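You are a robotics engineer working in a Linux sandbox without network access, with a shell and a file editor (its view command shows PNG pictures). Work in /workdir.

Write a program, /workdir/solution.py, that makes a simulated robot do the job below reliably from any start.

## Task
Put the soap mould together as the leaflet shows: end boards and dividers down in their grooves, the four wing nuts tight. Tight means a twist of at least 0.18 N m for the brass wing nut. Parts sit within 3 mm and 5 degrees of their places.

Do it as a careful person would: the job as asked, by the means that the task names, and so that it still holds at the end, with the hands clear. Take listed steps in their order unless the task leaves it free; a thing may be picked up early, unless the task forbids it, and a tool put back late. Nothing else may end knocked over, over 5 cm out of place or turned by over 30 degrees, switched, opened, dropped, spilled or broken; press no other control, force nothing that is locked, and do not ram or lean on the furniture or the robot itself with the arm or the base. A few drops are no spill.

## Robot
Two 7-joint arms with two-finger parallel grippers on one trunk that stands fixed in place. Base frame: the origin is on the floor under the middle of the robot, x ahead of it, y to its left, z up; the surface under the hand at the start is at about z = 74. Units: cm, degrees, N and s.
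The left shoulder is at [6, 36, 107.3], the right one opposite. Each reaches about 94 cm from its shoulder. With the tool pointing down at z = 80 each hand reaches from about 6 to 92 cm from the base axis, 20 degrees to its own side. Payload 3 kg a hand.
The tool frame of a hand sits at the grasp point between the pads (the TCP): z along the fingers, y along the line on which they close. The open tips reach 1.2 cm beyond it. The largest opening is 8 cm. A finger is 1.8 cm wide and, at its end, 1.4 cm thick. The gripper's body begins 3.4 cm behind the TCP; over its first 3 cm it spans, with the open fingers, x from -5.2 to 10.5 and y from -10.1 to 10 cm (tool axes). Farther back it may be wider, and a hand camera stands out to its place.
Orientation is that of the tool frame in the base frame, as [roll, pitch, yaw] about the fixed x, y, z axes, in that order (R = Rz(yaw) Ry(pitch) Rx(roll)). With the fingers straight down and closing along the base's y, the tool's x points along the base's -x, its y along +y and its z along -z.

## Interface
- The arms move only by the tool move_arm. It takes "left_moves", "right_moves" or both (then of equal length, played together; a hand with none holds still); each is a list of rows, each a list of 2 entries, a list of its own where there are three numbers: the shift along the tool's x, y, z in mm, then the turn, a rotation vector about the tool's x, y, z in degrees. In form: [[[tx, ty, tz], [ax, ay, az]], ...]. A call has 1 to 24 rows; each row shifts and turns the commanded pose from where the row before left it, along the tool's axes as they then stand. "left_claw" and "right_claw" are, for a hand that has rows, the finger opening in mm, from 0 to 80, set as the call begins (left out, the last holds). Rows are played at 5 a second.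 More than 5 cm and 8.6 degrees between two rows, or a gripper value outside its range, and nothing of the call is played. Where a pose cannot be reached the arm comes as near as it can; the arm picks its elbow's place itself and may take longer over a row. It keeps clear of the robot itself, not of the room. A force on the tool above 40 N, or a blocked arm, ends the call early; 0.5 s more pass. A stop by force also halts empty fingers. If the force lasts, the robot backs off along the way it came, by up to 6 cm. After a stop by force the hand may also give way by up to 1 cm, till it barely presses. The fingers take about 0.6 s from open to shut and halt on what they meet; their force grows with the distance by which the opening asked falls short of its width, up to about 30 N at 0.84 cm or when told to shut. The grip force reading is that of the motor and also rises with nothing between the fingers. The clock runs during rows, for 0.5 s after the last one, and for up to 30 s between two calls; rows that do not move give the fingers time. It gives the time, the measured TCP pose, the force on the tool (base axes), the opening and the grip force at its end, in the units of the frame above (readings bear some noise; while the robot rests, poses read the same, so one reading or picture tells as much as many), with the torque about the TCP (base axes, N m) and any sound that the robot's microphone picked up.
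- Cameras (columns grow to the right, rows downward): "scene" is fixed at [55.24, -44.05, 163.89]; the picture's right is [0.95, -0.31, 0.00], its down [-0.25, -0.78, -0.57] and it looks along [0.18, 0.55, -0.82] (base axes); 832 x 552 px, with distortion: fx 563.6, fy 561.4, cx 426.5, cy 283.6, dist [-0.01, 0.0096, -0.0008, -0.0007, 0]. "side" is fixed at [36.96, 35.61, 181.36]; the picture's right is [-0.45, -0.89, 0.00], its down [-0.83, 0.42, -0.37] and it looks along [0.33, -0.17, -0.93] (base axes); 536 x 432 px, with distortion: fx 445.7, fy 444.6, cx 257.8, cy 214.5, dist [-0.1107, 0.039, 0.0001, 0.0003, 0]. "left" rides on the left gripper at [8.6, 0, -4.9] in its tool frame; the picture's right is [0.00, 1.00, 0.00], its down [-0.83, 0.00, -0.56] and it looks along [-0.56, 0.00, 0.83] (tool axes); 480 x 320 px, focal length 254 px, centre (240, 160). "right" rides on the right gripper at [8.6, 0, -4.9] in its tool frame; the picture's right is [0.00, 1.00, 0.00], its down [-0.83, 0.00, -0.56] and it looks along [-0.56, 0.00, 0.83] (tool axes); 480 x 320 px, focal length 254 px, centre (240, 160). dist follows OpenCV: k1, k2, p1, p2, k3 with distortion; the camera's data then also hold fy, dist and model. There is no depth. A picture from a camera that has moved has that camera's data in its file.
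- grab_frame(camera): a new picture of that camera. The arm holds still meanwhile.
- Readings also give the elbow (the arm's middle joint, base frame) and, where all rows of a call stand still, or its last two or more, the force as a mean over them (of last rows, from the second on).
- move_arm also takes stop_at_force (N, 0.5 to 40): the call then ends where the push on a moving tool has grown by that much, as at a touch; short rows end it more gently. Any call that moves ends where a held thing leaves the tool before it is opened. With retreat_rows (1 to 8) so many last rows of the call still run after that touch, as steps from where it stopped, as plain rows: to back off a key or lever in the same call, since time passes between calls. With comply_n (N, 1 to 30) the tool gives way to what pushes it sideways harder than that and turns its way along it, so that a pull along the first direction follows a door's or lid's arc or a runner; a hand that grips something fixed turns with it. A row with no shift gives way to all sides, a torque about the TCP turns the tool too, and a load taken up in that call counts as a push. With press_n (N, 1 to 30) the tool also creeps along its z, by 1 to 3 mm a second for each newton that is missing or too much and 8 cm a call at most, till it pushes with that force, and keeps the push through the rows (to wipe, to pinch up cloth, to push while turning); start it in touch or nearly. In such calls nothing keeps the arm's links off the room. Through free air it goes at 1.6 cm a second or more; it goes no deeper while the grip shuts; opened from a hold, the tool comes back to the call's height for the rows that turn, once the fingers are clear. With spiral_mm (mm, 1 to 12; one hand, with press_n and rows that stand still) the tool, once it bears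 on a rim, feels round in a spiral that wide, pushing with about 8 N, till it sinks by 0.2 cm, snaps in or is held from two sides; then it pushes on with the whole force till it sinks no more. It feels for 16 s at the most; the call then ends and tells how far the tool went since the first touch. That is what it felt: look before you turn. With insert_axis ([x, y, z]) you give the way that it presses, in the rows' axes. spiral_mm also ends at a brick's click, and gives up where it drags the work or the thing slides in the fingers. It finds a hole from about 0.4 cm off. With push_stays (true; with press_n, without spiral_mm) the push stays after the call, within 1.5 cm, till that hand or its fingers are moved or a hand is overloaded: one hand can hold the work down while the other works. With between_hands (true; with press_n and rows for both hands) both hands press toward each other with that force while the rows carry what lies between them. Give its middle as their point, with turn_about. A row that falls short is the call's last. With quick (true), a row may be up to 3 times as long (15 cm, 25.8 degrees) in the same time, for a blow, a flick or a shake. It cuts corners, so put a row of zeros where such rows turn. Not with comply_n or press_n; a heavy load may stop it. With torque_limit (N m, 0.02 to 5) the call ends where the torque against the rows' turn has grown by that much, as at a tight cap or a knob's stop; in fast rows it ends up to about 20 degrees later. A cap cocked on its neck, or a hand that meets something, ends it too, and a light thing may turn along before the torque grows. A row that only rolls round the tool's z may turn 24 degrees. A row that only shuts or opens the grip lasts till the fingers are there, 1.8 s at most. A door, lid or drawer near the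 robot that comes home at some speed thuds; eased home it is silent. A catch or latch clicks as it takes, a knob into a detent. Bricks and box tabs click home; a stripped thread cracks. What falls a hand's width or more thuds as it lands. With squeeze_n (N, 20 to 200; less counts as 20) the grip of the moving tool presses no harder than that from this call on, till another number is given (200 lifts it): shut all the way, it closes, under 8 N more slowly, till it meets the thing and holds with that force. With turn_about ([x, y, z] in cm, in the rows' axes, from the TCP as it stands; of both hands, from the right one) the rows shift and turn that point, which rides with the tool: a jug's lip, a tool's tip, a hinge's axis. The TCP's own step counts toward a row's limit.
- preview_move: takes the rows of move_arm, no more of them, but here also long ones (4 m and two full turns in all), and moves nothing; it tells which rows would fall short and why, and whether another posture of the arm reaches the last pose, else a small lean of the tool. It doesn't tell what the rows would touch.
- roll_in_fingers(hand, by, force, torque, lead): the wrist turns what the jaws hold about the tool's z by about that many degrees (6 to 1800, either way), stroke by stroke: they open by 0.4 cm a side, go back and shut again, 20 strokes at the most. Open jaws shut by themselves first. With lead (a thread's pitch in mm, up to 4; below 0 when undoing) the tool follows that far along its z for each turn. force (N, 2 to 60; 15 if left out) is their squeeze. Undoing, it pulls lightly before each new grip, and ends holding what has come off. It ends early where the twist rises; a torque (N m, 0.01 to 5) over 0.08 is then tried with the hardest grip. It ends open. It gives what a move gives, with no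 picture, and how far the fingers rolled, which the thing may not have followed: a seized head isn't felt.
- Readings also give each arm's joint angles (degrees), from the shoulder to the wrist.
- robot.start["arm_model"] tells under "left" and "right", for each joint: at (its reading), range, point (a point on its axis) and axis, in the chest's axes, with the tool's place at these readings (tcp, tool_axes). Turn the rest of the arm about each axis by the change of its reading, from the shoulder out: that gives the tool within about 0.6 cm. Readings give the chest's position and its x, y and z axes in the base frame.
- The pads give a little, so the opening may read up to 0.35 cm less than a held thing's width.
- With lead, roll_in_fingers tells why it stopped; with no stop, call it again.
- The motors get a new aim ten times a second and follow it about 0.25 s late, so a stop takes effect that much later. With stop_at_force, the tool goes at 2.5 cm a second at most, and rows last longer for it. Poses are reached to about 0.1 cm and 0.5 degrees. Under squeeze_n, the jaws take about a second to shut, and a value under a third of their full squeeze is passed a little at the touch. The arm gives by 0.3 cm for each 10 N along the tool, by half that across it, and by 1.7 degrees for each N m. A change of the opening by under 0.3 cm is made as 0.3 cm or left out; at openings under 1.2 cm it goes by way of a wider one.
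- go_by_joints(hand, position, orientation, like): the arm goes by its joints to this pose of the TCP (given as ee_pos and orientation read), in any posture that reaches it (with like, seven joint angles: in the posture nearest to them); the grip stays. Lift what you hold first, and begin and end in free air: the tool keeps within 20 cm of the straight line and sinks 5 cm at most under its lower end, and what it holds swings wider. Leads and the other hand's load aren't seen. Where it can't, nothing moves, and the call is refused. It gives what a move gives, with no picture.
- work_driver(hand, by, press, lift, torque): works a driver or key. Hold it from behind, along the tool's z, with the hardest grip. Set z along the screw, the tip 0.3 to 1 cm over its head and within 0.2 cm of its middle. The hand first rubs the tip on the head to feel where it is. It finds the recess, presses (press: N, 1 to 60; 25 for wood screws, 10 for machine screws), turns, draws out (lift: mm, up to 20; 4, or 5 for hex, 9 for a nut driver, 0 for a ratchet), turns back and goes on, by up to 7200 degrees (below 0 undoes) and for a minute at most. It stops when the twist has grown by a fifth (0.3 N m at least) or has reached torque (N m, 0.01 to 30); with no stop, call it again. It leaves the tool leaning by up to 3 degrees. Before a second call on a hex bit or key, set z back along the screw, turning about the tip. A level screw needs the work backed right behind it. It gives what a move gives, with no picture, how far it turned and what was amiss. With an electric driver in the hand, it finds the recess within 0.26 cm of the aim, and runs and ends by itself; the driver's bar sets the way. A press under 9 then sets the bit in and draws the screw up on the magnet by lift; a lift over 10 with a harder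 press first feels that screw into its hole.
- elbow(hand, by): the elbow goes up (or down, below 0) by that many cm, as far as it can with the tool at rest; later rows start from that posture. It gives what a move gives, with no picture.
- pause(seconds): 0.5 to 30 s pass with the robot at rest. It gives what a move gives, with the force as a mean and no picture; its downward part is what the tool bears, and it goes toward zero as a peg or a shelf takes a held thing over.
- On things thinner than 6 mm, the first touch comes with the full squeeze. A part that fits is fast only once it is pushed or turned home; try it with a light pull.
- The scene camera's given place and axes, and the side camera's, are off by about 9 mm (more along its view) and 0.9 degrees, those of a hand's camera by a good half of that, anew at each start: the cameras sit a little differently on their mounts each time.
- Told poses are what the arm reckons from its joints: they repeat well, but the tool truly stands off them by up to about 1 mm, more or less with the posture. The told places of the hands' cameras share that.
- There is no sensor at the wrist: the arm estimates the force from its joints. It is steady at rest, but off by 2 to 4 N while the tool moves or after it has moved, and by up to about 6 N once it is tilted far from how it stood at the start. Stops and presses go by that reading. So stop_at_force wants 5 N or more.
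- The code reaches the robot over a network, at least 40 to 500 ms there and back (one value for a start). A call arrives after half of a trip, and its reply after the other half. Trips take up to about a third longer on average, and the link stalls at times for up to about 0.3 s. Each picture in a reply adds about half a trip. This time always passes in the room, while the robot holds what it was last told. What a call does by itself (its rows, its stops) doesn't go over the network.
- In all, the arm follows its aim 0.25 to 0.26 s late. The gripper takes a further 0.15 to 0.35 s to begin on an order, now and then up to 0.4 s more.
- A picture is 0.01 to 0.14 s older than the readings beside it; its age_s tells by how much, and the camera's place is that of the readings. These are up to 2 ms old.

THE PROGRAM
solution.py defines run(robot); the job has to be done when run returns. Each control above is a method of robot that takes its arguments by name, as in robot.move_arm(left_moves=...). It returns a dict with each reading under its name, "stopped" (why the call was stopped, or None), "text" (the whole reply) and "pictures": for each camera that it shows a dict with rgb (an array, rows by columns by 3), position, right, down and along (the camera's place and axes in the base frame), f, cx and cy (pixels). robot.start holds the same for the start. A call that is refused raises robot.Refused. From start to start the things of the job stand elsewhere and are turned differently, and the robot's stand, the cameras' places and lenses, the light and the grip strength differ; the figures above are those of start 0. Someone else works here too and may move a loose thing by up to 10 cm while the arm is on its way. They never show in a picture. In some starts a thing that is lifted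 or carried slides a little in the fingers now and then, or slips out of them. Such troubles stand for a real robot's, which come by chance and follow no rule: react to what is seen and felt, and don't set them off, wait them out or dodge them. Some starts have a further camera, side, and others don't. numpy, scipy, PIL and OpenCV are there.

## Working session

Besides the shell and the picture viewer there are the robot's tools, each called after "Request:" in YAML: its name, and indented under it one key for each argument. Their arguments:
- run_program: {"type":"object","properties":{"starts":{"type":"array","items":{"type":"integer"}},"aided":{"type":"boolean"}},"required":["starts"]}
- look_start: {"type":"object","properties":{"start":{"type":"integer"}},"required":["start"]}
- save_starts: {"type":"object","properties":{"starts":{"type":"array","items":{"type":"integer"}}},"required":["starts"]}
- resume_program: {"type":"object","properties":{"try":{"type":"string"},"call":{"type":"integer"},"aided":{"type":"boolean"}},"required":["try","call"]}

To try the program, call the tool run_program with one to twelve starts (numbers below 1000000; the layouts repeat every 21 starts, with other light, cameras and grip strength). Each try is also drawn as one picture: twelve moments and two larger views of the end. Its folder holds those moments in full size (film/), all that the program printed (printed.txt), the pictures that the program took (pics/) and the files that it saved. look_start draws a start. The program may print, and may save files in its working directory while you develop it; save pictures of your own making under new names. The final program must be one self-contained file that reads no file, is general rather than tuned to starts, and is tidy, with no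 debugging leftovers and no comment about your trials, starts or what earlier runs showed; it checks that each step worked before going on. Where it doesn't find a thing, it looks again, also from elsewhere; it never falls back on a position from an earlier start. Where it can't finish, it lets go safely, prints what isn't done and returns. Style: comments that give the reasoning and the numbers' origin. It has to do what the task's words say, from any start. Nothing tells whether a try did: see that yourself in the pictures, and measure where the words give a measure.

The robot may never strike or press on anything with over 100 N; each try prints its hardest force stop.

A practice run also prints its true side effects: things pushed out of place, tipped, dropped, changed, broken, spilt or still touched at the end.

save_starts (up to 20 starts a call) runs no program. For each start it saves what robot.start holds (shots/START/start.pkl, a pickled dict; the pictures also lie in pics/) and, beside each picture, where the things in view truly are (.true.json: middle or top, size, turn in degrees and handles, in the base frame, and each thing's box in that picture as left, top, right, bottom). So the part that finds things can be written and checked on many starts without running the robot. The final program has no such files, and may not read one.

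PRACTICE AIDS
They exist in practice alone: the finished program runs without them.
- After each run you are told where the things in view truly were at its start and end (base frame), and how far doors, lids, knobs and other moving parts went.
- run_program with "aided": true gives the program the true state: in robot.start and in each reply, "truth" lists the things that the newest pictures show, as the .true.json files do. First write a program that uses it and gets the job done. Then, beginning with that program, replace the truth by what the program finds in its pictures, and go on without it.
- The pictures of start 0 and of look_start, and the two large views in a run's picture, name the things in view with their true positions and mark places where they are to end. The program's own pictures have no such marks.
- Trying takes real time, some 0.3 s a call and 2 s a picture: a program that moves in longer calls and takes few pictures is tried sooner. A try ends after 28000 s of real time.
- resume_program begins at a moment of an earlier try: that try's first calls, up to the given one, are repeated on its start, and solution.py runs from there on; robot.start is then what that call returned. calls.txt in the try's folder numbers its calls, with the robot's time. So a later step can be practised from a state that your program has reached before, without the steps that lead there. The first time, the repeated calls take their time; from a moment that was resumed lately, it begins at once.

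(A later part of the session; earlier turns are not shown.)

Request:
run_program:
  starts: [1021,1022,1023,1024,1025,1026,1027,1028,1029,1030,1031,1032]

```text
start 1021: the program ran to its end; ended at 1947 s after 1089 calls; force stops 0; side effects: none; picture: runs/064_start1021/film.png
truly, at the start (base frame, cm): mould base middle [73.0, -4.9, 77.8], turned 174.0 degrees; mould side middle [74.0, 34.5, 76.6], turned 0.0 degrees; mould side middle [70.0, 43.5, 76.6], turned 180.0 degrees; end board middle [81.6, -19.7, 77.4], turned -96.0 degrees; mould divider middle [81.2, -23.7, 78.3], turned -96.0 degrees; mould divider middle [80.7, -27.7, 78.3], turned -96.0 degrees; mould divider middle [80.3, -31.6, 78.3], turned -96.0 degrees; mould divider middle [79.8, -35.6, 78.3], turned -96.0 degrees; end board middle [79.4, -39.6, 77.4], turned -96.0 degrees; brass wing nut middle [64.2, 20.9, 74.6], turned 153.0 degrees; brass wing nut middle [79.4, 28.8, 74.6], turned 155.0 degrees; brass wing nut middle [89.4, 7.3, 74.6], turned -116.0 degrees; brass wing nut middle [69.6, 10.0, 74.6], turned 134.0 degrees; slotted block middle [80.5, -29.6, 75.2], turned -96.0 degrees
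truly, at the end (base frame, cm): mould base middle [62.0, 3.8, 77.8], turned 88.0 degrees; mould side middle [66.7, 3.7, 78.4], turned 88.0 degrees; mould side middle [57.3, 3.9, 78.4], turned -92.0 degrees; end board middle [62.3, 14.0, 78.4], turned -91.0 degrees; mould divider middle [62.2, 9.7, 79.3], turned -91.0 degrees; mould divider middle [62.1, 5.7, 79.3], turned -91.0 degrees; mould divider middle [62.1, 1.8, 79.3], turned -91.0 degrees; mould divider middle [61.9, -2.3, 79.3], turned 89.0 degrees; end board middle [61.8, -6.5, 78.4], turned 89.0 degrees; brass wing nut middle [67.2, 16.4, 82.0], turned -108.0 degrees; brass wing nut middle [66.3, -9.2, 82.0], turned -144.0 degrees; brass wing nut middle [56.9, -8.9, 82.0], turned 57.0 degrees; brass wing nut middle [57.8, 16.7, 82.0], turned -123.0 degrees; slotted block middle [80.5, -29.6, 75.2], turned -96.0 degrees
Looking again: the left hand met something at [66.8 29.4 77.9]. (85)
Looking again: no hand can take the wing nut. (641)
Looking again: no hand can take the wing nut. (683)
Looking again: no hand can take the wing nut. (725)
Looking again: no hand can take the wing nut. (768)
Looking again: no hand can take the wing nut. (810)
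Looking again: no hand can take the wing nut. (850)
The mould is together. (1089)

start 1022: the program ran to its end; ended at 1240 s after 673 calls; force stops 0; side effects: none; picture: runs/064_start1022/film.png
truly, at the start (base frame, cm): mould base middle [76.7, 3.2, 77.8], turned -179.0 degrees; mould side middle [91.3, 43.3, 76.6], turned 21.0 degrees; mould side middle [64.3, 42.7, 76.6], turned 92.0 degrees; end board middle [77.7, -15.5, 77.4], turned -73.0 degrees; mould divider middle [78.9, -19.3, 78.3], turned -73.0 degrees; mould divider middle [80.1, -23.1, 78.3], turned -73.0 degrees; mould divider middle [81.3, -26.9, 78.3], turned -73.0 degrees; mould divider middle [82.5, -30.7, 78.3], turned -73.0 degrees; end board middle [83.7, -34.6, 77.4], turned -73.0 degrees; brass wing nut middle [79.6, 19.9, 74.6], turned 179.0 degrees; brass wing nut middle [66.0, 25.3, 74.6], turned 174.0 degrees; brass wing nut middle [89.9, 31.6, 74.6], turned 3.0 degrees; brass wing nut middle [84.6, 27.2, 74.6], turned 91.0 degrees; slotted block middle [80.7, -25.0, 75.2], turned -73.0 degrees
truly, at the end (base frame, cm): mould base middle [61.3, 4.1, 77.8], turned -101.0 degrees; mould side middle [65.9, 3.2, 78.4], turned 79.0 degrees; mould side middle [56.7, 5.1, 78.4], turned -101.0 degrees; end board middle [63.2, 14.3, 78.4], turned -101.0 degrees; mould divider middle [62.4, 10.0, 79.3], turned -101.0 degrees; mould divider middle [61.6, 6.1, 79.3], turned -101.0 degrees; mould divider middle [60.9, 2.2, 79.3], turned -101.0 degrees; mould divider middle [60.1, -1.7, 79.3], turned -101.0 degrees; end board middle [59.2, -6.0, 78.4], turned -102.0 degrees; brass wing nut middle [59.2, 17.6, 82.0], turned 79.0 degrees; brass wing nut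 middle [54.2, -7.5, 82.0], turned 103.0 degrees; brass wing nut middle [63.4, -9.3, 82.0], turned 62.0 degrees; brass wing nut middle [68.4, 15.7, 82.0], turned -102.0 degrees; slotted block middle [80.7, -25.0, 75.2], turned -73.0 degrees
The mould is together. (673)

start 1023: the program ran to its end; ended at 1308 s after 669 calls; force stops 0; side effects: none; picture: runs/064_start1023/film.png
truly, at the start (base frame, cm): mould base middle [73.8, 2.2, 77.8], turned -31.0 degrees; mould side middle [74.0, 39.5, 76.6], turned 0.0 degrees; mould side middle [64.5, 53.7, 76.6], turned -135.0 degrees; end board middle [69.4, -20.9, 77.4], turned -74.0 degrees; mould divider middle [70.5, -24.8, 78.3], turned -74.0 degrees; mould divider middle [71.7, -28.6, 78.3], turned -74.0 degrees; mould divider middle [72.8, -32.4, 78.3], turned -74.0 degrees; mould divider middle [73.9, -36.3, 78.3], turned -74.0 degrees; end board middle [75.1, -40.1, 77.4], turned -74.0 degrees; brass wing nut middle [89.5, 28.8, 74.6], turned -134.0 degrees; brass wing nut middle [71.3, 28.4, 74.6], turned 39.0 degrees; brass wing nut middle [64.5, 35.7, 74.6], turned 163.0 degrees; brass wing nut middle [76.9, 22.1, 74.6], turned -149.0 degrees; slotted block middle [72.2, -30.5, 75.2], turned -74.0 degrees
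truly, at the end (base frame, cm): mould base middle [61.4, 3.4, 77.8], turned -87.0 degrees; mould side middle [56.7, 3.2, 78.4], turned -87.0 degrees; mould side middle [66.1, 3.7, 78.4], turned 93.0 degrees; end board middle [60.8, 13.7, 78.4], turned -87.0 degrees; mould divider middle [61.1, 9.4, 79.3], turned -87.0 degrees; mould divider middle [61.4, 5.5, 79.3], turned -87.0 degrees; mould divider middle [61.5, 1.4, 79.3], turned -87.0 degrees; mould divider middle [61.8, -2.5, 79.3], turned -87.0 degrees; end board middle [62.0, -6.8, 78.4], turned -87.0 degrees; brass wing nut middle [66.8, -9.1, 82.0], turned -179.0 degrees; brass wing nut middle [56.1, 16.0, 82.0], turned 73.0 degrees; brass wing nut middle [65.5, 16.5, 82.0], turned -99.0 degrees; brass wing nut middle [57.4, -9.6, 82.0], turned 53.0 degrees; slotted block middle [72.2, -30.5, 75.2], turned -74.0 degrees
Looking again: the wing nut slipped out of the fingers. (318)
The mould is together. (669)

start 1024: the program ran to its end; ended at 1459 s after 773 calls; force stops 0; side effects: none; picture: runs/064_start1024/film.png
truly, at the start (base frame, cm): mould base middle [76.2, 2.7, 77.8], turned 10.0 degrees; mould side middle [84.6, 34.7, 76.6], turned -13.0 degrees; mould side middle [74.0, 42.5, 76.6], turned 0.0 degrees; end board middle [61.1, -13.9, 77.4], turned -66.0 degrees; mould divider middle [62.7, -17.6, 78.3], turned -66.0 degrees; mould divider middle [64.4, -21.2, 78.3], turned -66.0 degrees; mould divider middle [66.0, -24.8, 78.3], turned -66.0 degrees; mould divider middle [67.7, -28.5, 78.3], turned -66.0 degrees; end board middle [69.3, -32.1, 77.4], turned -66.0 degrees; brass wing nut middle [82.2, 47.9, 74.6], turned -75.0 degrees; brass wing nut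 middle [84.6, 16.3, 74.6], turned 62.0 degrees; brass wing nut middle [61.7, 16.5, 74.6], turned 55.0 degrees; brass wing nut middle [79.4, 24.3, 74.6], turned 99.0 degrees; slotted block middle [65.2, -23.0, 75.2], turned -66.0 degrees
truly, at the end (base frame, cm): mould base middle [60.1, 8.8, 77.8], turned 90.0 degrees; mould side middle [55.4, 8.8, 78.4], turned -90.0 degrees; mould side middle [64.7, 8.8, 78.4], turned 90.0 degrees; end board middle [60.1, 19.1, 78.4], turned -90.0 degrees; mould divider middle [60.1, 14.8, 79.3], turned -90.0 degrees; mould divider middle [60.0, 10.8, 79.3], turned -90.0 degrees; mould divider middle [60.1, 6.8, 79.3], turned -90.0 degrees; mould divider middle [60.1, 2.8, 79.3], turned -90.0 degrees; end board middle [60.2, -1.5, 78.4], turned -90.0 degrees; brass wing nut middle [55.4, -4.0, 82.0], turned -123.0 degrees; brass wing nut middle [64.8, 21.6, 82.0], turned 104.0 degrees; brass wing nut middle [64.8, -4.0, 82.0], turned -122.0 degrees; brass wing nut middle [55.4, 21.6, 82.0], turned -97.0 degrees; slotted block middle [65.2, -23.0, 75.2], turned -66.0 degrees
Looking again: the base was not found. (106)
The mould is together. (773)

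start 1025: the program ran to its end; ended at 1480 s after 766 calls; force stops 0; side effects: none; picture: runs/064_start1025/film.png
truly, at the start (base frame, cm): mould base middle [75.0, -4.5, 77.8], turned -90.0 degrees; mould side middle [82.6, 24.4, 76.6], turned 175.0 degrees; mould side middle [72.6, 35.3, 76.6], turned -20.0 degrees; end board middle [72.4, -29.1, 77.4], turned -117.0 degrees; mould divider middle [70.5, -32.6, 78.3], turned -117.0 degrees; mould divider middle [68.7, -36.2, 78.3], turned -117.0 degrees; mould divider middle [66.9, -39.7, 78.3], turned -117.0 degrees; mould divider middle [65.1, -43.3, 78.3], turned -117.0 degrees; end board middle [63.2, -46.9, 77.4], turned -117.0 degrees; brass wing nut middle [62.7, 17.9, 74.6], turned -69.0 degrees; brass wing nut middle [87.2, -5.8, 74.6], turned 89.0 degrees; brass wing nut middle [85.5, 3.8, 74.6], turned -84.0 degrees; brass wing nut middle [59.3, -1.1, 74.6], turned -69.0 degrees
truly, at the end (base frame, cm): mould base middle [62.6, 33.9, 77.8], turned -95.0 degrees; mould side middle [57.9, 34.3, 78.4], turned -95.0 degrees; mould side middle [67.2, 33.5, 78.4], turned 85.0 degrees; end board middle [63.4, 44.2, 78.4], turned -95.0 degrees; mould divider middle [63.1, 39.8, 79.3], turned -95.0 degrees; mould divider middle [62.7, 35.9, 79.3], turned -95.0 degrees; mould divider middle [62.5, 32.0, 79.3], turned -95.0 degrees; mould divider middle [62.1, 27.9, 79.3], turned -95.0 degrees; end board middle [61.7, 23.7, 78.4], turned -94.0 degrees; brass wing nut middle [68.3, 46.3, 82.0], turned 82.0 degrees; brass wing nut middle [66.2, 20.8, 82.0], turned -113.0 degrees; brass wing nut middle [56.8, 21.6, 82.0], turned 74.0 degrees; brass wing nut middle [59.0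, 47.1, 82.0], turned 75.0 degrees; slotted block middle [67.8, -38.0, 75.2], turned -117.0 degrees
Looking again: the right hand met something at [59.6 -5.2 77.1]. (478)
The mould is together. (766)

start 1026: the program ran to its end; ended at 1407 s after 742 calls; force stops 0; side effects: none; picture: runs/064_start1026/film.png
truly, at the start (base frame, cm): mould base middle [70.5, 8.5, 77.8], turned -172.0 degrees; mould side middle [71.2, 51.9, 76.6], turned -5.0 degrees; mould side middle [82.2, 67.1, 76.6], turned -134.0 degrees; end board middle [81.9, -8.3, 77.4], turned -80.0 degrees; mould divider middle [82.6, -12.2, 78.3], turned -80.0 degrees; mould divider middle [83.3, -16.2, 78.3], turned -80.0 degrees; mould divider middle [84.0, -20.1, 78.3], turned -80.0 degrees; mould divider middle [84.7, -24.0, 78.3], turned -80.0 degrees; end board middle [85.4, -28.0, 77.4], turned -80.0 degrees; brass wing nut middle [82.4, 36.6, 74.6], turned 174.0 degrees; brass wing nut middle [56.7, 41.5, 74.6], turned -81.0 degrees; brass wing nut middle [72.3, 21.1, 74.6], turned 66.0 degrees; brass wing nut middle [66.2, 26.7, 74.6], turned 162.0 degrees
truly, at the end (base frame, cm): mould base middle [61.6, 4.9, 77.8], turned -92.0 degrees; mould side middle [56.8, 5.0, 78.4], turned -92.0 degrees; mould side middle [66.2, 4.7, 78.4], turned 88.0 degrees; end board middle [61.2, -5.4, 78.4], turned -92.0 degrees; mould divider middle [61.8, 10.8, 79.3], turned -93.0 degrees; mould divider middle [61.7, 6.8, 79.3], turned -92.0 degrees; mould divider middle [61.5, 2.9, 79.3], turned -92.0 degrees; mould divider middle [61.5, -1.1, 79.3], turned -92.0 degrees; end board middle [61.9, 15.1, 78.4], turned -92.0 degrees; brass wing nut middle [57.3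, 17.8, 82.0], turned -94.0 degrees; brass wing nut middle [65.9, -8.1, 82.0], turned -123.0 degrees; brass wing nut middle [66.7, 17.5, 82.0], turned 80.0 degrees; brass wing nut middle [56.5, -7.8, 82.0], turned -121.0 degrees
Looking again: the left arm did not get to [70.5 32.9 78.1]: stopped in row 6 (left hand): the held thing left the tool; the commanded pose is now the measured one. (260)
The mould is together. (742)

start 1027: the program ran to its end; ended at 1327 s after 699 calls; force stops 0; side effects: none; picture: runs/064_start1027/film.png
truly, at the start (base frame, cm): mould base middle [63.1, 6.2, 77.8], turned -80.0 degrees; mould side middle [85.4, 62.9, 76.6], turned 11.0 degrees; mould side middle [68.1, 54.2, 76.6], turned 3.0 degrees; end board middle [80.9, -11.2, 77.4], turned -91.0 degrees; mould divider middle [80.8, -15.2, 78.3], turned -91.0 degrees; mould divider middle [80.7, -19.2, 78.3], turned -91.0 degrees; mould divider middle [80.6, -23.2, 78.3], turned -91.0 degrees; mould divider middle [80.5, -27.2, 78.3], turned -91.0 degrees; end board middle [80.4, -31.2, 77.4], turned -91.0 degrees; brass wing nut middle [70.9, 46.8, 74.6], turned -76.0 degrees; brass wing nut middle [89.9, 51.3, 74.6], turned -135.0 degrees; brass wing nut middle [83.6, 2.5, 74.6], turned 14.0 degrees; brass wing nut middle [80.5, 19.8, 74.6], turned -178.0 degrees
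truly, at the end (base frame, cm): mould base middle [63.1, 6.2, 77.8], turned -80.0 degrees; mould side middle [67.8, 7.1, 78.4], turned 100.0 degrees; mould side middle [58.5, 5.4, 78.4], turned -80.0 degrees; end board middle [61.4, 16.3, 78.4], turned -79.0 degrees; mould divider middle [62.1, 12.1, 79.3], turned -79.0 degrees; mould divider middle [62.7, 8.2, 79.3], turned -79.0 degrees; mould divider middle [63.4, 4.2, 79.3], turned -79.0 degrees; mould divider middle [64.2, 0.3, 79.3], turned -79.0 degrees; end board middle [64.9, -3.9, 78.4], turned -79.0 degrees; brass wing nut middle [60.8, -7.2, 82.0], turned -112.0 degrees; brass wing nut middle [70.1, -5.5, 82.0], turned 60.0 degrees; brass wing nut middle [65.4, 19.7, 82.0], turned -97.0 degrees; brass wing nut middle [56.2, 18.0, 82.0], turned 86.0 degrees
Looking again: the left arm did not get to [74.1 32.4 77.3]: stopped in row 22 (left hand): the held thing left the tool; the commanded pose is now the measured one. (525)
The mould is together. (699)

start 1028: the program ran to its end; ended at 1510 s after 699 calls; force stops 0; side effects: none; picture: runs/064_start1028/film.png
truly, at the start (base frame, cm): mould base middle [73.9, -5.5, 77.8], turned 6.0 degrees; mould side middle [75.5, 34.1, 76.6], turned 0.0 degrees; mould side middle [71.2, 51.2, 76.6], turned -104.0 degrees; end board middle [70.3, -24.2, 77.4], turned -92.0 degrees; mould divider middle [70.1, -28.2, 78.3], turned -92.0 degrees; mould divider middle [70.0, -32.2, 78.3], turned -92.0 degrees; mould divider middle [69.9, -36.2, 78.3], turned -92.0 degrees; mould divider middle [69.8, -40.2, 78.3], turned -92.0 degrees; end board middle [69.7, -44.2, 77.4], turned -92.0 degrees; brass wing nut middle [84.0,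 16.8, 74.6], turned 160.0 degrees; brass wing nut middle [88.0, 25.4, 74.6], turned -31.0 degrees; brass wing nut middle [88.0, 8.2, 74.6], turned -41.0 degrees; brass wing nut middle [79.8, 28.3, 74.6], turned 35.0 degrees; slotted block middle [70.0, -34.2, 75.2], turned -92.0 degrees
truly, at the end (base frame, cm): mould base middle [61.9, 3.0, 77.8], turned 81.0 degrees; mould side middle [57.3, 3.8, 78.4], turned -99.0 degrees; mould side middle [66.6, 2.3, 78.4], turned 81.0 degrees; end board middle [63.6, 13.2, 78.4], turned -100.0 degrees; mould divider middle [62.9, 8.9, 79.3], turned -100.0 degrees; mould divider middle [62.3, 5.0, 79.3], turned -100.0 degrees; mould divider middle [61.6, 1.0, 79.3], turned -100.0 degrees; mould divider middle [61.1, -2.9, 79.3], turned -100.0 degrees; end board middle [60.4, -7.2, 78.4], turned -100.0 degrees; brass wing nut middle [59.3, 16.4, 82.0], turned -102.0 degrees; brass wing nut middle [64.6, -10.4, 82.0], turned -115.0 degrees; brass wing nut middle [55.3, -8.9, 82.0], turned 61.0 degrees; brass wing nut middle [68.6, 14.9, 82.0], turned -93.0 degrees; slotted block middle [70.0, -34.2, 75.2], turned -92.0 degrees
The mould is together. (699)

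start 1029: the program ran to its end; ended at 1278 s after 702 calls; force stops 0; side effects: none; picture: runs/064_start1029/film.png
truly, at the start (base frame, cm): mould base middle [69.6, 13.1, 77.8], turned -40.0 degrees; mould side middle [75.0, 48.7, 76.6], turned 3.0 degrees; mould side middle [71.6, 65.2, 76.6], turned -174.0 degrees; end board middle [68.3, -9.6, 77.4], turned -63.0 degrees; mould divider middle [70.0, -13.2, 78.3], turned -63.0 degrees; mould divider middle [71.8, -16.8, 78.3], turned -63.0 degrees; mould divider middle [73.6, -20.3, 78.3], turned -63.0 degrees; mould divider middle [75.4, -23.9, 78.3], turned -63.0 degrees; end board middle [77.2, -27.5, 77.4], turned -63.0 degrees; brass wing nut middle [83.1, 39.7, 74.6], turned -178.0 degrees; brass wing nut middle [67.0, 55.1, 74.6], turned 113.0 degrees; brass wing nut middle [76.8, 34.1, 74.6], turned -100.0 degrees; brass wing nut middle [91.5, 13.3, 74.6], turned 28.0 degrees; slotted block middle [72.7, -18.5, 75.2], turned -63.0 degrees
truly, at the end (base frame, cm): mould base middle [69.6, 38.0, 77.8], turned -35.0 degrees; mould side middle [66.9, 34.2, 78.4], turned -36.0 degrees; mould side middle [72.3, 41.9, 78.4], turned 145.0 degrees; end board middle [61.3, 44.0, 78.4], turned -36.0 degrees; mould divider middle [64.8, 41.6, 79.3], turned -36.0 degrees; mould divider middle [68.0, 39.2, 79.3], turned -36.0 degrees; mould divider middle [71.2, 36.8, 79.3], turned -36.0 degrees; mould divider middle [74.5, 34.5, 79.3], turned -36.0 degrees; end board middle [77.9, 32.0, 78.4], turned -35.0 degrees; brass wing nut middle [56.5, 41.6, 82.0], turned -50.0 degrees; brass wing nut middle [61.9, 49.3, 82.0], turned -40.0 degrees; brass wing nut middle [82.8, 34.4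, 82.0], turned -62.0 degrees; brass wing nut middle [77.3, 26.8, 82.0], turned 93.0 degrees
The mould is together. (702)

start 1030: the program ran to its end; ended at 1469 s after 798 calls; force stops 0; side effects: none; picture: runs/064_start1030/film.png
truly, at the start (base frame, cm): mould base middle [62.2, 2.6, 77.8], turned 96.0 degrees; mould side middle [73.0, 27.6, 76.6], turned -4.0 degrees; mould side middle [80.7, 41.4, 76.6], turned -3.0 degrees; end board middle [85.0, -20.4, 77.4], turned -105.0 degrees; mould divider middle [84.0, -24.2, 78.3], turned -105.0 degrees; mould divider middle [83.0, -28.1, 78.3], turned -105.0 degrees; mould divider middle [81.9, -32.0, 78.3], turned -105.0 degrees; mould divider middle [80.9, -35.8, 78.3], turned -105.0 degrees; end board middle [79.8, -39.7, 77.4], turned -105.0 degrees; brass wing nut middle [77.1, 5.7, 74.6], turned -179.0 degrees; brass wing nut middle [71.7, 48.2, 74.6], turned -135.0 degrees; brass wing nut middle [76.8, 33.9, 74.6], turned 170.0 degrees; brass wing nut middle [78.8, -4.3, 74.6], turned -51.0 degrees; slotted block middle [82.4, -30.0, 75.2], turned -105.0 degrees
truly, at the end (base frame, cm): mould base middle [62.3, 2.5, 77.8], turned 96.0 degrees; mould side middle [57.6, 1.9, 78.4], turned -84.0 degrees; mould side middle [66.9, 2.9, 78.4], turned 96.0 degrees; end board middle [63.4, -7.8, 78.4], turned -84.0 degrees; mould divider middle [61.7, 8.4, 79.3], turned -84.0 degrees; mould divider middle [62.0, 4.4, 79.3], turned -84.0 degrees; mould divider middle [62.4, 0.4, 79.3], turned -84.0 degrees; mould divider middle [62.9, -3.5, 79.3], turned -84.0 degrees; end board middle [61.2, 12.7, 78.4], turned -84.0 degrees; brass wing nut middle [65.6, 15.7, 82.0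], turned 80.0 degrees; brass wing nut middle [68.3, -9.8, 82.0], turned -118.0 degrees; brass wing nut middle [56.2, 14.7, 82.0], turned -103.0 degrees; brass wing nut middle [58.9, -10.8, 82.0], turned 61.0 degrees; slotted block middle [82.4, -30.0, 75.2], turned -105.0 degrees
Looking again: the left arm did not get to [64.  29.5 78.1]: stopped in row 6 (left hand): the held thing left the tool; the commanded pose is now the measured one. (218)
Looking again: the left arm did not get to [64.9 30.5 78.1]: stopped in row 24 (left hand): the held thing left the tool; the commanded pose is now the measured one. (375)
Looking again: the left arm did not get to [74.  29.  78.1]: stopped in row 5 (left hand): the held thing left the tool; the commanded pose is now the measured one. (427)
The mould is together. (798)

start 1031: the program ran to its end; ended at 1448 s after 761 calls; force stops 0; side effects: none; picture: runs/064_start1031/film.png
truly, at the start (base frame, cm): mould base middle [68.7, 16.4, 77.8], turned 9.0 degrees; mould side middle [70.5, 42.9, 76.6], turned 174.0 degrees; mould side middle [79.3, 53.6, 76.6], turned -1.0 degrees; end board middle [78.2, -7.6, 77.4], turned -81.0 degrees; mould divider middle [78.8, -11.5, 78.3], turned -81.0 degrees; mould divider middle [79.4, -15.5, 78.3], turned -81.0 degrees; mould divider middle [80.0, -19.4, 78.3], turned -81.0 degrees; mould divider middle [80.7, -23.4, 78.3], turned -81.0 degrees; end board middle [81.3, -27.3, 77.4], turned -81.0 degrees; brass wing nut middle [73.2, 33.1, 74.6], turned 50.0 degrees; brass wing nut middle [77.6, 1.4, 74.6], turned -114.0 degrees; brass wing nut middle [70.9, 64.9, 74.6], turned 38.0 degrees; brass wing nut middle [79.4, 30.0, 74.6], turned -164.0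 degrees; slotted block middle [79.7, -17.4, 75.2], turned -81.0 degrees
truly, at the end (base frame, cm): mould base middle [60.7, 5.9, 77.8], turned 86.0 degrees; mould side middle [56.0, 6.2, 78.4], turned -94.0 degrees; mould side middle [65.4, 5.6, 78.4], turned 86.0 degrees; end board middle [61.4, 16.2, 78.4], turned -93.0 degrees; mould divider middle [61.1, 11.9, 79.3], turned -93.0 degrees; mould divider middle [60.8, 7.9, 79.3], turned -93.0 degrees; mould divider middle [60.6, 3.9, 79.3], turned -93.0 degrees; mould divider middle [60.3, -0.1, 79.3], turned -93.0 degrees; end board middle [60.1, -4.4, 78.4], turned -93.0 degrees; brass wing nut middle [66.2, 18.4, 82.0], turned -126.0 degrees; brass wing nut middle [55.2, -6.6, 82.0], turned -130.0 degrees; brass wing nut middle [56.9, 19.0, 82.0], turned -101.0 degrees; brass wing nut middle [64.6, -7.2, 82.0], turned -123.0 degrees
Looking again: the left arm did not get to [72.3 32.3 77.3]: stopped in row 5 (left hand): the held thing left the tool; the commanded pose is now the measured one. (248)
Looking again: the left arm did not get to [72.3 32.2 77.5]: stopped in row 14 (left hand): the held thing left the tool; the commanded pose is now the measured one. (572)
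The mould is together. (761)

start 1032: the program ran to its end; ended at 2221 s after 1046 calls; force stops 0; side effects: none; picture: runs/064_start1032/film.png
truly, at the start (base frame, cm): mould base middle [77.4, -6.5, 77.8], turned 27.0 degrees; mould side middle [72.4, 26.5, 76.6], turned 3.0 degrees; mould side middle [74.1, 34.0, 76.6], turned -8.0 degrees; end board middle [79.4, -25.3, 77.4], turned -121.0 degrees; mould divider middle [77.4, -28.7, 78.3], turned -121.0 degrees; mould divider middle [75.3, -32.1, 78.3], turned -121.0 degrees; mould divider middle [73.3, -35.6, 78.3], turned -121.0 degrees; mould divider middle [71.2, -39.0, 78.3], turned -121.0 degrees; end board middle [69.2, -42.4, 77.4], turned -121.0 degrees; brass wing nut middle [91.8, 27.0, 74.6], turned 160.0 degrees; brass wing nut middle [89.3, 14.8, 74.6], turned 136.0 degrees; brass wing nut middle [78.4, 11.8, 74.6], turned -46.0 degrees; brass wing nut middle [68.9, 10.3, 74.6], turned -98.0 degrees; slotted block middle [74.3, -33.9, 75.2], turned -121.0 degrees
truly, at the end (base frame, cm): mould base middle [66.6, 11.2, 77.8], turned -94.0 degrees; mould side middle [71.3, 10.9, 78.4], turned 86.0 degrees; mould side middle [62.0, 11.5, 78.4], turned -94.0 degrees; end board middle [65.9, 1.0, 78.4], turned 86.0 degrees; mould divider middle [66.2, 5.2, 79.3], turned 87.0 degrees; mould divider middle [66.5, 9.3, 79.3], turned 86.0 degrees; mould divider middle [66.8, 13.2, 79.3], turned 86.0 degrees; mould divider middle [67.0, 17.2, 79.3], turned 86.0 degrees; end board middle [67.3, 21.5, 78.4], turned 86.0 degrees; brass wing nut middle [61.1, -1.3, 82.0], turned 56.0 degrees; brass wing nut middle [72.1, 23.7, 82.0], turned 82.0 degrees; brass wing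 nut middle [62.7, 24.3, 82.0], turned -115.0 degrees; brass wing nut middle [70.5, -1.9, 82.0], turned 80.0 degrees; slotted block middle [74.3, -33.9, 75.2], turned -121.0 degrees
Looking again: the wing nut slipped out of the fingers. (332)
Looking again: the left arm did not get to [70.7 22.8 85.8]: stopped in row 18 (left hand): the held thing left the tool; the commanded pose is now the measured one. (394)
Looking again: the wing nut is not where it was. (656)
The mould is together. (1046)
```

```bash
cd /workdir; grep -h "sank" runs/0[3-6]*/log.txt | awk '{printf "%.2f\n",$2}' | sort -n | uniq -c; dev/lg 062_start1019 528 545 230 | head -30
```

```text
      1 0.00
      1 0.05
      1 0.06
      3 0.07
      8 0.08
      9 0.09
     15 0.10
     19 0.11
     24 0.12
     22 0.13
     18 0.14
     10 0.15
      9 0.16
      5 0.17
      2 0.18
      4 0.19
      1 0.20
      2 0.21
      2 0.22
      1 0.23
      2 0.26
      1 0.30
      1 0.45
528 t997.7 l m<lower n10 p[68.31 31.31 75.85] e[0. 0.04 0.07] F[-1.5 0.2 2.1] Tz-0.03 o4.84
529 t999.8 l grip<close_on n6 p[68.3 31.31 75.85] e[-0.01 0.04 0.06] F[-1.4 0.2 1.7] Tz-0.03 o3.73
 fit wing nut held share 1.00 [0.03 -0.01 1.78] r[-0.82 -0.81 90.01] d[0.04 -0.01 -0.06] [-0. -1.08 0.01]
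== start_thread 530 t=999.8 ['left', 0]
532 t1008.0 l t<over_mould n32 p[65.97 -9.99 86.02] e[0.01 0.01 0.06] F[-0.1 -0.4 0.] Tz-0.04 o3.73
 fit base+10 share 0.72 [61.26 2.99 74.09] r[0. 0. 90.29] d[0. 0.17 0.17] [0. 0. 0.26]
 fit wing nut held share 1.00 [0.02 -0.01 1.8] r[-0.32 -0.21 90.05] d[-0.01 0. 0.02] [-0.07 0.71 0.04]
 slid wing nut [0.03 0. 0.03] [-0.03 0. 0.02] [-0.07 0.71 0.04]
 fit wing nut held share 1.00 [-0.02 -0.01 1.84] r[-0.01 0.07 90.05] d[-0. -0.01 -0.] [-0.05 -0. 0.05]
 fit base+10 share 0.72 [61.28 2.96 74.11] r[0. 0. 90.28] d[0.01 -0.03 0.02] [0. 0. -0.01]
 line_up [0.06 0.16 2.02]
535 t1010.4 l m<line_up n2 p[66.07 -9.78 83.98] e[0.05 0.05 0.03] F[-0.7 0.4 0.5] Tz-0.09 o3.73
 fit wing nut held share 1.00 [0.06 -0. 1.77] r[-0.38 -0.29 90.04] d[0.03 0.01 -0.01] [-0.06 0.62 0.03]
 slid wing nut [0.04 0.01 0.02] [0.02 0.01 -0.01] [-0.06 0.62 0.03]
 fit wing nut held share 1.00 [-0.02 -0.01 1.84] r[-0. 0.06 90.05] d[-0. -0.01 -0.] [-0.04 -0. 0.05]
 fit base+10 share 0.69 [61.31 2.97 74.11] r[0. 0. 90.28] d[0.03 0. -0.] [0. 0. -0.]
 line_up [0.03 0.05 0.01]
537 t1012.8 l m<start_thread n6 p[66.04 -9.84 83.44] e[0.02 -0.01 0.15] F[-0.7 0.5 3.5] Tz-0.07 o3.73
540 t1022.1 l screw<start_thread n38 p[66.04 -9.83 83.3] e[-0.02 0.03 0.12] F[-1.6 -0.4 2.8] Tz-0.03 o3.73
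 sank 0.05606920091967993
543 t1032.4 l t<over_mould n43 p[66.04 -10.01 86.36] e[-0.02 -0.18 0.22] F[2.6 -4.5 -3.1] Tz0.07 o3.72
 fit base+10 share 0.16 [61.02 2.87 74.17] r[0. 0. 91.77] d[-0.28 -0.1 0.06] [0. 0. 1.49]
== find_mould 544 t=1032.4 ['left']
545 t1035.7 l t<find_mould n20 p[62.78 -0.74 91.87] e[2.78 -7.48 -5.13] F[-0.4 -0.8 0.5] Tz0.07 o1.53 STOP row 11 (left hand): the held thing left the tool; the comma
Looking again: the left arm did not get to [60. 6.7 97.]: row 11 (left hand): the held thing left the tool; the commanded pose is now the measured one.
== let_go 545 t=1035.7 []
```

```bash
cd /workdir; dev/lf 064_start1021 60 90 | cut -c1-200; dev/lf 064_start1021 560 900 | cut -c1-260 | grep -v "^survey" | head -70
```

```text
60 t96.8 l move<insert n4 p[73.67 -0.36 86.92] e[-0.02 0.05 -0.08] F[-1.4 1. -4.3] o2.39 q[12,58,26,64,-24,64,-148]
 fit side held share 0.95 [-0.2 -0.01 4.49] r[ 0.04 -0.33 -0.09] d[-0.02 0.01 -0.02] [ 0.03 -0.03 -0.06]
 fit side held share 0.95 [-0.1 -0. 4.46] r[-0.06 -0.14 -0.15] d[-0. -0. 0.] [-0.06 0. -0.15]
 fit base share 1.00 [73.1 -4.95 74.05] r[ 0. 0. 173.44] d[ 0.04 -0.01 -0. ] [ 0. 0. -0.05]
 fit side held share 0.95 [-0.2 -0.01 4.5 ] r[ 0.03 -0.32 -0.09] d[-0.02 0.01 -0.01] [ 0.03 -0.02 -0.06]
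 fit side held share 0.95 [-0.1 -0. 4.46] r[-0.06 -0.14 -0.15] d[-0. -0. 0.] [-0.06 0. -0.15]
 fit base share 1.00 [73.12 -4.93 74.05] r[ 0. 0. 173.45] d[ 0.02 0.02 -0. ] [0. 0. 0.02]
65 t105.5 l enter<insert n30 p[73.78 -0.34 85.69] e[ 0.01 0.04 -0. ] F[-0.5 -0.1 -0.8] o2.39 q[13,58,25,64,-24,62,-148]
 fit side held share 1.00 [-0.23 -0.01 4.52] r[ 0.03 -0.8 -0.04] d[-0.05 0. 0.01] [ 0.03 -0.5 -0.02]
 fit side held share 0.95 [-0.1 -0.01 4.47] r[ 0.08 -0.15 -0.26] d[ 0. -0.01 0.01] [ 0.08 -0.01 -0.26]
 sunk [0.73 0.97]
67 t109.3 l move<insert n15 p[73.82 -0.32 80.3 ] e[0.05 0.06 0.06] F[-1.9 2. 0.6] o2.39 q[14,64,24,63,-26,58,-148]
69 t111.2 l grip<release n4 p[73.82 -0.31 80.16] e[ 0.06 0.07 -0.08] F[-1.6 1. 0.9] o3.61 q[14,64,24,62,-26,59,-148]
70 t112.6 l move<release n4 p[73.81 -0.27 87.18] e[ 0.05 0.11 -0.06] F[-1. 0.8 -2.5] o3.61 q[13,57,26,63,-24,64,-148]
 fit side share 0.93 [73.67 -0.31 75.75] r[ 0.06 0.04 173.42] d[ 0.01 -0.05 -0.1 ] [-0.03 0.04 -0.03]
== move_nut 72 t=112.6 ['wing nut']
== take 72 t=112.6 ['left', 'wing nut']
73 t118.2 l travel<close_on n13 p[64.3 21.28 86.03] e[-0.08 0.05 -0.04] F[0.3 0.4 0.2] o4.81 q[-22,37,31,107,17,54,-122]
75 t120.5 l travel<close_on n3 p[64.35 21.28 81.57] e[-0.03 0.05 -0.05] F[1.1 0.2 0.6] o4.81 q[-13,40,21,105,23,52,-128]
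 fit wing nut share 0.94 [63.57 19.84 75.07] r[ 64.64 -16.01 -24.65] d[-0.19 -0.17 0.01] [ 0. 0. -1.14]
77 t121.6 l move<close_on n1 p[64.17 21.02 79.63] e[-0.04 -0.03 0. ] F[-0.1 0.2 1. ] o4.81 q[-12,42,21,104,22,51,-129]
78 t124.2 l move<lower n10 p[64.15 21.07 75.6 ] e[-0.06 0.02 -0.03] F[ 0.4 -0.7 1.1] o4.81 q[-12,47,21,103,22,48,-130]
79 t126.4 l grip<close_on n6 p[64.15 21.08 75.6 ] e[-0.07 0.03 -0.02] F[ 0.3 -0.7 1.2] o3.75 q[-12,47,21,103,22,48,-130]
 fit wing nut held share 0.98 [-0.65 0. 1.08] r[-76.03 76.18 -64.63] d[ 0.19 0. -0.13] [ 0.04 -0.75 -0.08]
81 t131.0 l travel<put_down n19 p[67.09 29.53 86.28] e[-0.07 0.02 0.06] F[-2.9 -0.3 2.5] o3.73 q[77,67,-71,132,-29,-17,-78]
83 t135.3 l travel<put_down n5 p[67.08 29.54 78. ] e[-0.08 0.03 -0.06] F[-2.8 1. 2.8] o3.73 q[56,63,-34,118,58,-28,-164]
 fit wing nut held share 0.98 [-0.54 0.02 1.06] r[-76.67 77.09 -64.11] d[ 0.11 0.02 -0.02] [ 0.07 1.06 -0.14]
 fit wing nut held share 0.98 [-0.83 0.01 1.21] r[-76.58 76.72 -64.27] d[0.01 0.01 0. ] [ 0.02 -0.01 -0.09]
85 t137.8 l move<lower n5 p[66.84 29.44 77.86] e[-0.32 -0.07 1.8 ] F[-2.5 1.5 1.8] o3.73 q[58,64,-36,120,56,-27,-159] STOP stopped in row 5 (left hand): the arm was block
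Looking again: the left hand met something at [66.8 29.4 77.9].
== let_go 85 t=137.8 []
87 t142.3 l travel<let_go n18 p[64.21 21.04 86.3 ] e[ 0.01 -0.02 0.07] F[ 0.2 -0.2 -1. ] o3.73 q[38,39,-37,103,56,74,-145]
89 t145.2 l travel<let_go n5 p[64.18 21. 78.12] e[-0.02 -0.06 0.01] F[0. 0.7 0.2] o3.73 q[20,43,-15,101,49,62,-144]
90 t147.8 l move<let_go n10 p[64.15 21.13 75.64] e[-0.05 0.07 0.03] F[ 0.3 -0.4 2.1] o3.73 q[19,46,-14,100,50,60,-145]
560 t975.6 l travel<put_down n28 p[64.79 34.44 89.9 ] e[-0.06 -0.05 0.04] F[ 0.5 0.1 -0.4] o3.73 q[2,56,-14,61,30,117,18]
562 t978.3 l travel<put_down n6 p[64.77 34.45 78.11] e[-0.08 -0.04 0.05] F[-2.1 1.8 0.6] o3.73 q[2,69,-14,56,31,111,16]
 fit wing nut held share 0.97 [-0.48 0.02 1.09] r[-77.54 77.34 -63.75] d[ 0.8 0.03 -0.39] [-0.1 -4.79 -0.04]
 fit wing nut held share 0.98 [-0.72 0.03 1.2 ] r[-76.58 76.64 -64.35] d[0.01 0.03 0.01] [-0.05 -0. -0.09]
564 t980.3 l move<lower n6 p[64.85 34.47 76.07] e[-0. -0.03 0. ] F[-1.1 1.2 0.8] o3.73 q[1,72,-14,54,32,110,16]
566 t982.1 l grip<release n4 p[64.85 34.45 76.07] e[-0.01 -0.05 0. ] F[-1. 1.2 0.9] o4.83 q[1,72,-14,54,32,110,16]
567 t983.5 l move<release n4 p[64.81 34.41 83.13] e[-0.05 -0.09 0.06] F[ 0.3 1.3 -1.4] o4.83 q[2,63,-14,60,30,113,16]
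 fit wing nut share 0.33 [64.76 33.79 75.02] r[52.56 49.17 75.72] d[-0.02 -0.1 -0.01] [-0. -0. 2.19]
 fit wing nut share 0.30 [64.99 33.83 74.76] r[ 53.41 -89.22 -69.79] d[ 0.12 -0.06 -0.01] [ -0. 0. -10.19]
 fit wing nut share 0.29 [64.81 34.07 74.77] r[ 86.46 -56.35 -66.98] d[-0.05 0.19 -0. ] [ 0. 0. 17.81]
 fit wing nut share 0.75 [64.43 34.04 76.05] r[ 0. 0. 117.95] d[ 0.61 0.04 -0. ] [ 0. -0. 33.95]
 fit wing nut share 0.89 [64.4 34.03 73.98] r[ 0. 0. -61.89] d[ 0.57 0.04 -0.02] [ 0. 0. 34.11]
== take 568 t=983.5 ['left', 'wing nut']
569 t987.6 l travel<close_on n14 p[64.33 34. 81.81] e[-0.07 -0.03 0.04] F[-2. 1.8 1. ] o4.83 q[26,32,-24,119,23,34,15]
 fit wing nut share 1.00 [64.42 34.11 74.01] r[ 0. 0. -61.75] d[0.02 0.08 0.03] [0. 0. 0.14]
571 t988.6 l move<close_on n1 p[64.41 34.03 79.88] e[-0.01 -0.08 0.08] F[-1.5 -0.4 1.2] o4.83 q[25,34,-23,118,24,32,14]
572 t991.0 l move<lower n9 p[64.42 34.03 75.83] e[ 0. -0.08 0.03] F[-0.1 1.2 0. ] o4.83 q[23,40,-20,116,26,29,12]
573 t993.2 l grip<close_on n6 p[64.41 34.03 75.83] e[-0.01 -0.08 0.03] F[-0.1 1.1 0.2] o3.73 q[23,40,-20,116,26,29,12]
 fit wing nut held share 1.00 [ 0. -0. 1.81] r[-0.48 -0.46 90.01] d[ 0.04 -0. -0.02] [-0.01 -0.47 0.01]
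== start_thread 574 t=993.2 ['left', 0]
575 t997.4 l travel<over_mould n17 p[69.65 -5.66 86.04] e[-0.01 -0.11 0.06] F[-1.6 1.3 1.4] o3.73 q[50,57,-26,67,25,62,98]
 fit base+10 share 0.75 [62.64 6.2 73.85] r[ 0. 0. 100.19] d[-0.09 -0.02 -0.08] [ 0. 0. -0.23]
 fit wing nut held share 1.00 [-0.01 -0. 1.82] r[-0.18 -0.17 90. ] d[-0.01 0. 0.01] [ 0.01 0.38 -0.01]
 fit wing nut held share 1.00 [-0.04 -0. 1.84] r[-0.1 -0.11 90. ] d[ 0. -0. 0.01] [0. 0. 0.]
 fit base+10 share 0.74 [62.64 6.21 73.85] r[ 0. 0. 100.19] d[ 0. 0. -0.] [0. 0. 0.01]
 fit wing nut held share 1.00 [0.09 0.01 1.78] r[-0.06 -0.17 89.97] d[ 0.09 0.02 -0.03] [ 0.08 0.46 -0.04]
 fit wing nut held share 1.00 [-0.03 -0. 1.84] r[-0.05 -0.15 89.99] d[ 0.01 -0. 0.01] [ 0.06 0. -0.01]
 fit base+10 share 0.73 [62.49 6.28 73.87] r[ 0. 0. 99.97] d[-0.14 0.08 0.02] [ 0. 0. -0.23]
 fit wing nut held share 1.00 [0.06 0.01 1.8 ] r[ 0.01 -0.06 89.98] d[ 0.06 0.01 -0.02] [ 0.06 0.57 -0.03]
 fit wing nut held share 1.00 [-0.03 -0. 1.84] r[-0.06 -0.14 89.99] d[ 0.01 -0. 0.01] [ 0.05 0. -0.01]
 fit base+10 share 0.74 [62.56 6.31 73.88] r[ 0. 0. 100.1] d[0.06 0.03 0.01] [0. 0. 0.13]
 fit wing nut held share 1.00 [0.08 0.01 1.78] r[-0.05 -0.17 89.97] d[ 0.08 0.01 -0.03] [ 0.09 0.46 -0.04]
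 fit wing nut held share 1.00 [-0.03 -0. 1.84] r[-0.04 -0.16 89.97] d[ 0.01 -0. 0.01] [ 0.08 0. -0.03]
 fit base+10 share 0.72 [62.54 6.3 73.87] r[ 0. 0. 100.14] d[-0.02 -0.02 -0.01] [0. 0. 0.04]
584 t1003.9 l move<start_thread n6 p[69.46 -5.54 83.49] e[ 0.06 -0.01 0.35] F[-2.3 1. 6.9] o3.73 q[50,58,-25,68,25,59,98]
587 t1012.9 l screw<start_thread n38 p[69.45 -5.54 83.29] e[-0.01 -0.02 0.26] F[-4.7 2.4 5.6] o3.73 q[17,58,25,69,-24,58,-180]
 sank 0.1441034427041359
589 t1013.9 l move<start_thread n1 p[69.45 -5.54 83.3 ] e[-0.02 -0.02 -0.02] F[-2.7 -0.2 1. ] o3.73 q[16,58,25,69,-24,58,-180]
591 t1015.6 l grip<release n4 p[69.47 -5.49 83.32] e[ 0.01 0.02 -0.01] F[-1. 2. -0.4] o4.83 q[16,58,25,69,-24,58,-180]
592 t1017.0 l move<release n4 p[69.43 -5.47 90.32] e[-0.03 0.04 -0.01] F[-2.1 1.6 -0.5] o4.83 q[15,52,27,69,-23,64,-181]
 fit wing nut share 0.97 [69.45 -5.51 81.53] r[-0.52 0.15 46.46] d[0.03 0.03 0.05] [0.04 0.03 0.84]
== screw_down 593 t=1017.0 ['left', 0]
595 t1025.5 l travel<screw_down n35 p[69.41 -5.47 88.49] e[-0.03 0.05 -0.01] F[-1.1 2. -0.5] o4.83 q[46,52,-20,70,18,61,71]
 fit base+11 share 0.65 [62.6 6.26 73.87] r[ 0. 0. 100.02] d[ 0.06 -0.03 -0.01] [ 0. 0. -0.12]
 fit wing nut share 0.99 [69.5 -5.55 81.51] r[-0.43 0.05 46.02] d[ 0.02 0.02 -0.01] [ 0.12 -0.05 -0.32]
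598 t1027.5 l travel<screw_down n4 p[69.46 -5.47 85.47] e[-0.04 0.08 -0.03] F[-2.1 1.1 0.6] o4.83 q[46,54,-19,70,18,58,71]
599 t1029.6 l move<lower n7 p[69.54 -5.51 82.45] e[ 0.04 0.04 -0.05] F[-1.6 0.1 2.1] o4.83 q[45,57,-18,69,19,56,71]
600 t1031.6 l grip<screw_down n5 p[69.52 -5.5 82.44] e[ 0.03 0.05 -0.05] F[-1.9 0.5 2.6] o1.47 q[45,57,-18,69,19,56,71]
601 t1038.0 l screw<screw_down n23 p[69.36 -5.58 82.4 ] e[-0.13 -0.03 -0.09] F[-2.2 -2.5 0.4] o1.47 q[25,57,12,69,-12,56,-95]
602 t1039.8 l grip<screw_down n4 p[69.47 -5.52 82.48] e[-0.02 0.03 -0.01] F[-0.8 0.8 -0.5] o4.97 q[25,57,12,69,-12,56,-95]
 twist 0.0 True
603 t1042.2 l roll<screw_down n9 p[69.46 -5.5 82.44] e[-0.03 0.05 -0.05] F[-1.9 1. 0.8] o4.97 q[45,57,-18,69,19,56,71]
604 t1044.2 l grip<screw_down n5 p[69.47 -5.5 82.45] e[-0.02 0.05 -0.04] F[-1.7 1.1 0.8] o1.47 q[45,57,-18,69,19,56,71]
605 t1049.4 l screw<screw_down n23 p[69.46 -5.54 82.37] e[-0.03 0.01 -0.12] F[-2.2 -3.3 -0.2] o1.47 q[25,56,12,69,-12,55,-96]
606 t1051.2 l grip<screw_down n4 p[69.51 -5.51 82.42] e[ 0.02 0.04 -0.07] F[-1.3 1.5 -1.1] o4.97 q[25,56,12,69,-12,56,-96]
 twist 0.010000000000000002 True
607 t1053.6 l roll<screw_down n9 p[69.51 -5.54 82.46] e[ 0.02 0.01 -0.03] F[-1. 0.8 -0.5] o4.97 q[46,58,-19,68,19,57,71]
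608 t1055.6 l grip<screw_down n5 p[69.49 -5.51 82.42] e[-0. 0.04 -0.07] F[-1.5 1.1 -0.2] o1.47 q[46,58,-19,68,19,57,71]
609 t1060.8 l screw<screw_down n23 p[69.48 -5.52 82.38] e[-0.01 0.03 -0.11] F[-2.7 0.9 0.1] o1.47 q[25,57,12,69,-12,56,-95]
610 t1062.6 l grip<screw_down n4 p[69.5 -5.52 82.47] e[ 0.01 0.03 -0.02] F[-1.8 1.1 -1. ] o4.97 q[25,56,12,69,-12,56,-95]
 twist 0.0 True
611 t1065.0 l roll<screw_down n9 p[69.47 -5.56 82.45] e[-0.02 -0.01 -0.04] F[-1. -1.3 0.2] o4.97 q[45,57,-18,69,19,56,71]
612 t1067.0 l grip<screw_down n5 p[69.5 -5.51 82.45] e[ 0.01 0.04 -0.04] F[-0.6 -1.1 -0.2] o1.45 q[45,57,-18,69,19,56,71]
613 t1072.9 l screw<screw_down n23 p[69.49 -5.51 82.4 ] e[-0. 0.04 -0.09] F[-1.7 0.1 0.1] o1.45 q[25,57,12,69,-12,56,-95]
614 t1075.4 l grip<screw_down n4 p[69.5 -5.52 82.44] e[ 0.01 0.03 -0.05] F[-1.7 0.3 0.6] o4.97 q[25,57,12,69,-12,56,-95]
 twist -0.08 True
615 t1077.8 l roll<screw_down n9 p[69.47 -5.56 82.45] e[-0.02 -0.01 -0.04] F[-1.7 0.3 -1.1] o4.97 q[46,58,-18,69,19,56,71]
616 t1080.0 l grip<screw_down n5 p[69.48 -5.52 82.49] e[-0.01 0.03 -0. ] F[-2.2 0.8 -0.8] o1.45 q[45,58,-18,69,19,56,71]
617 t1085.2 l screw<screw_down n23 p[69.5 -5.49 82.39] e[ 0.01 0.06 -0.1 ] F[-2.4 1.5 0.6] o1.45 q[25,57,12,69,-12,56,-95]
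618 t1087.2 l grip<screw_down n4 p[69.5 -5.49 82.39] e[ 0.01 0.06 -0.1 ] F[-2. 1.4 0.7] o4.97 q[25,56,12,69,-12,56,-95]
```

```bash
cd /workdir; grep -l "sank 0.00\|sank -0.00\|sank 0.04\|sank 0.05" runs/0[3-6]*/log.txt; for f in $(grep -l "sank 0.00\|sank -0.00\|sank 0.04" runs/0[3-6]*/log.txt); do grep -B3 -A12 "sank 0.00\|sank -0.00\|sank 0.04" $f | grep -v "fit wing nut held\|slid" | cut -c1-170; done; python3 -c "
import cv2,numpy as np
cv2.imwrite('/tmp/a.png',np.hstack([cv2.imread(f'runs/062_start1019/v_{n:04d}.png') for n in (536,544)]))"
```

```text
runs/038_start42/log.txt
runs/062_start1019/log.txt
```

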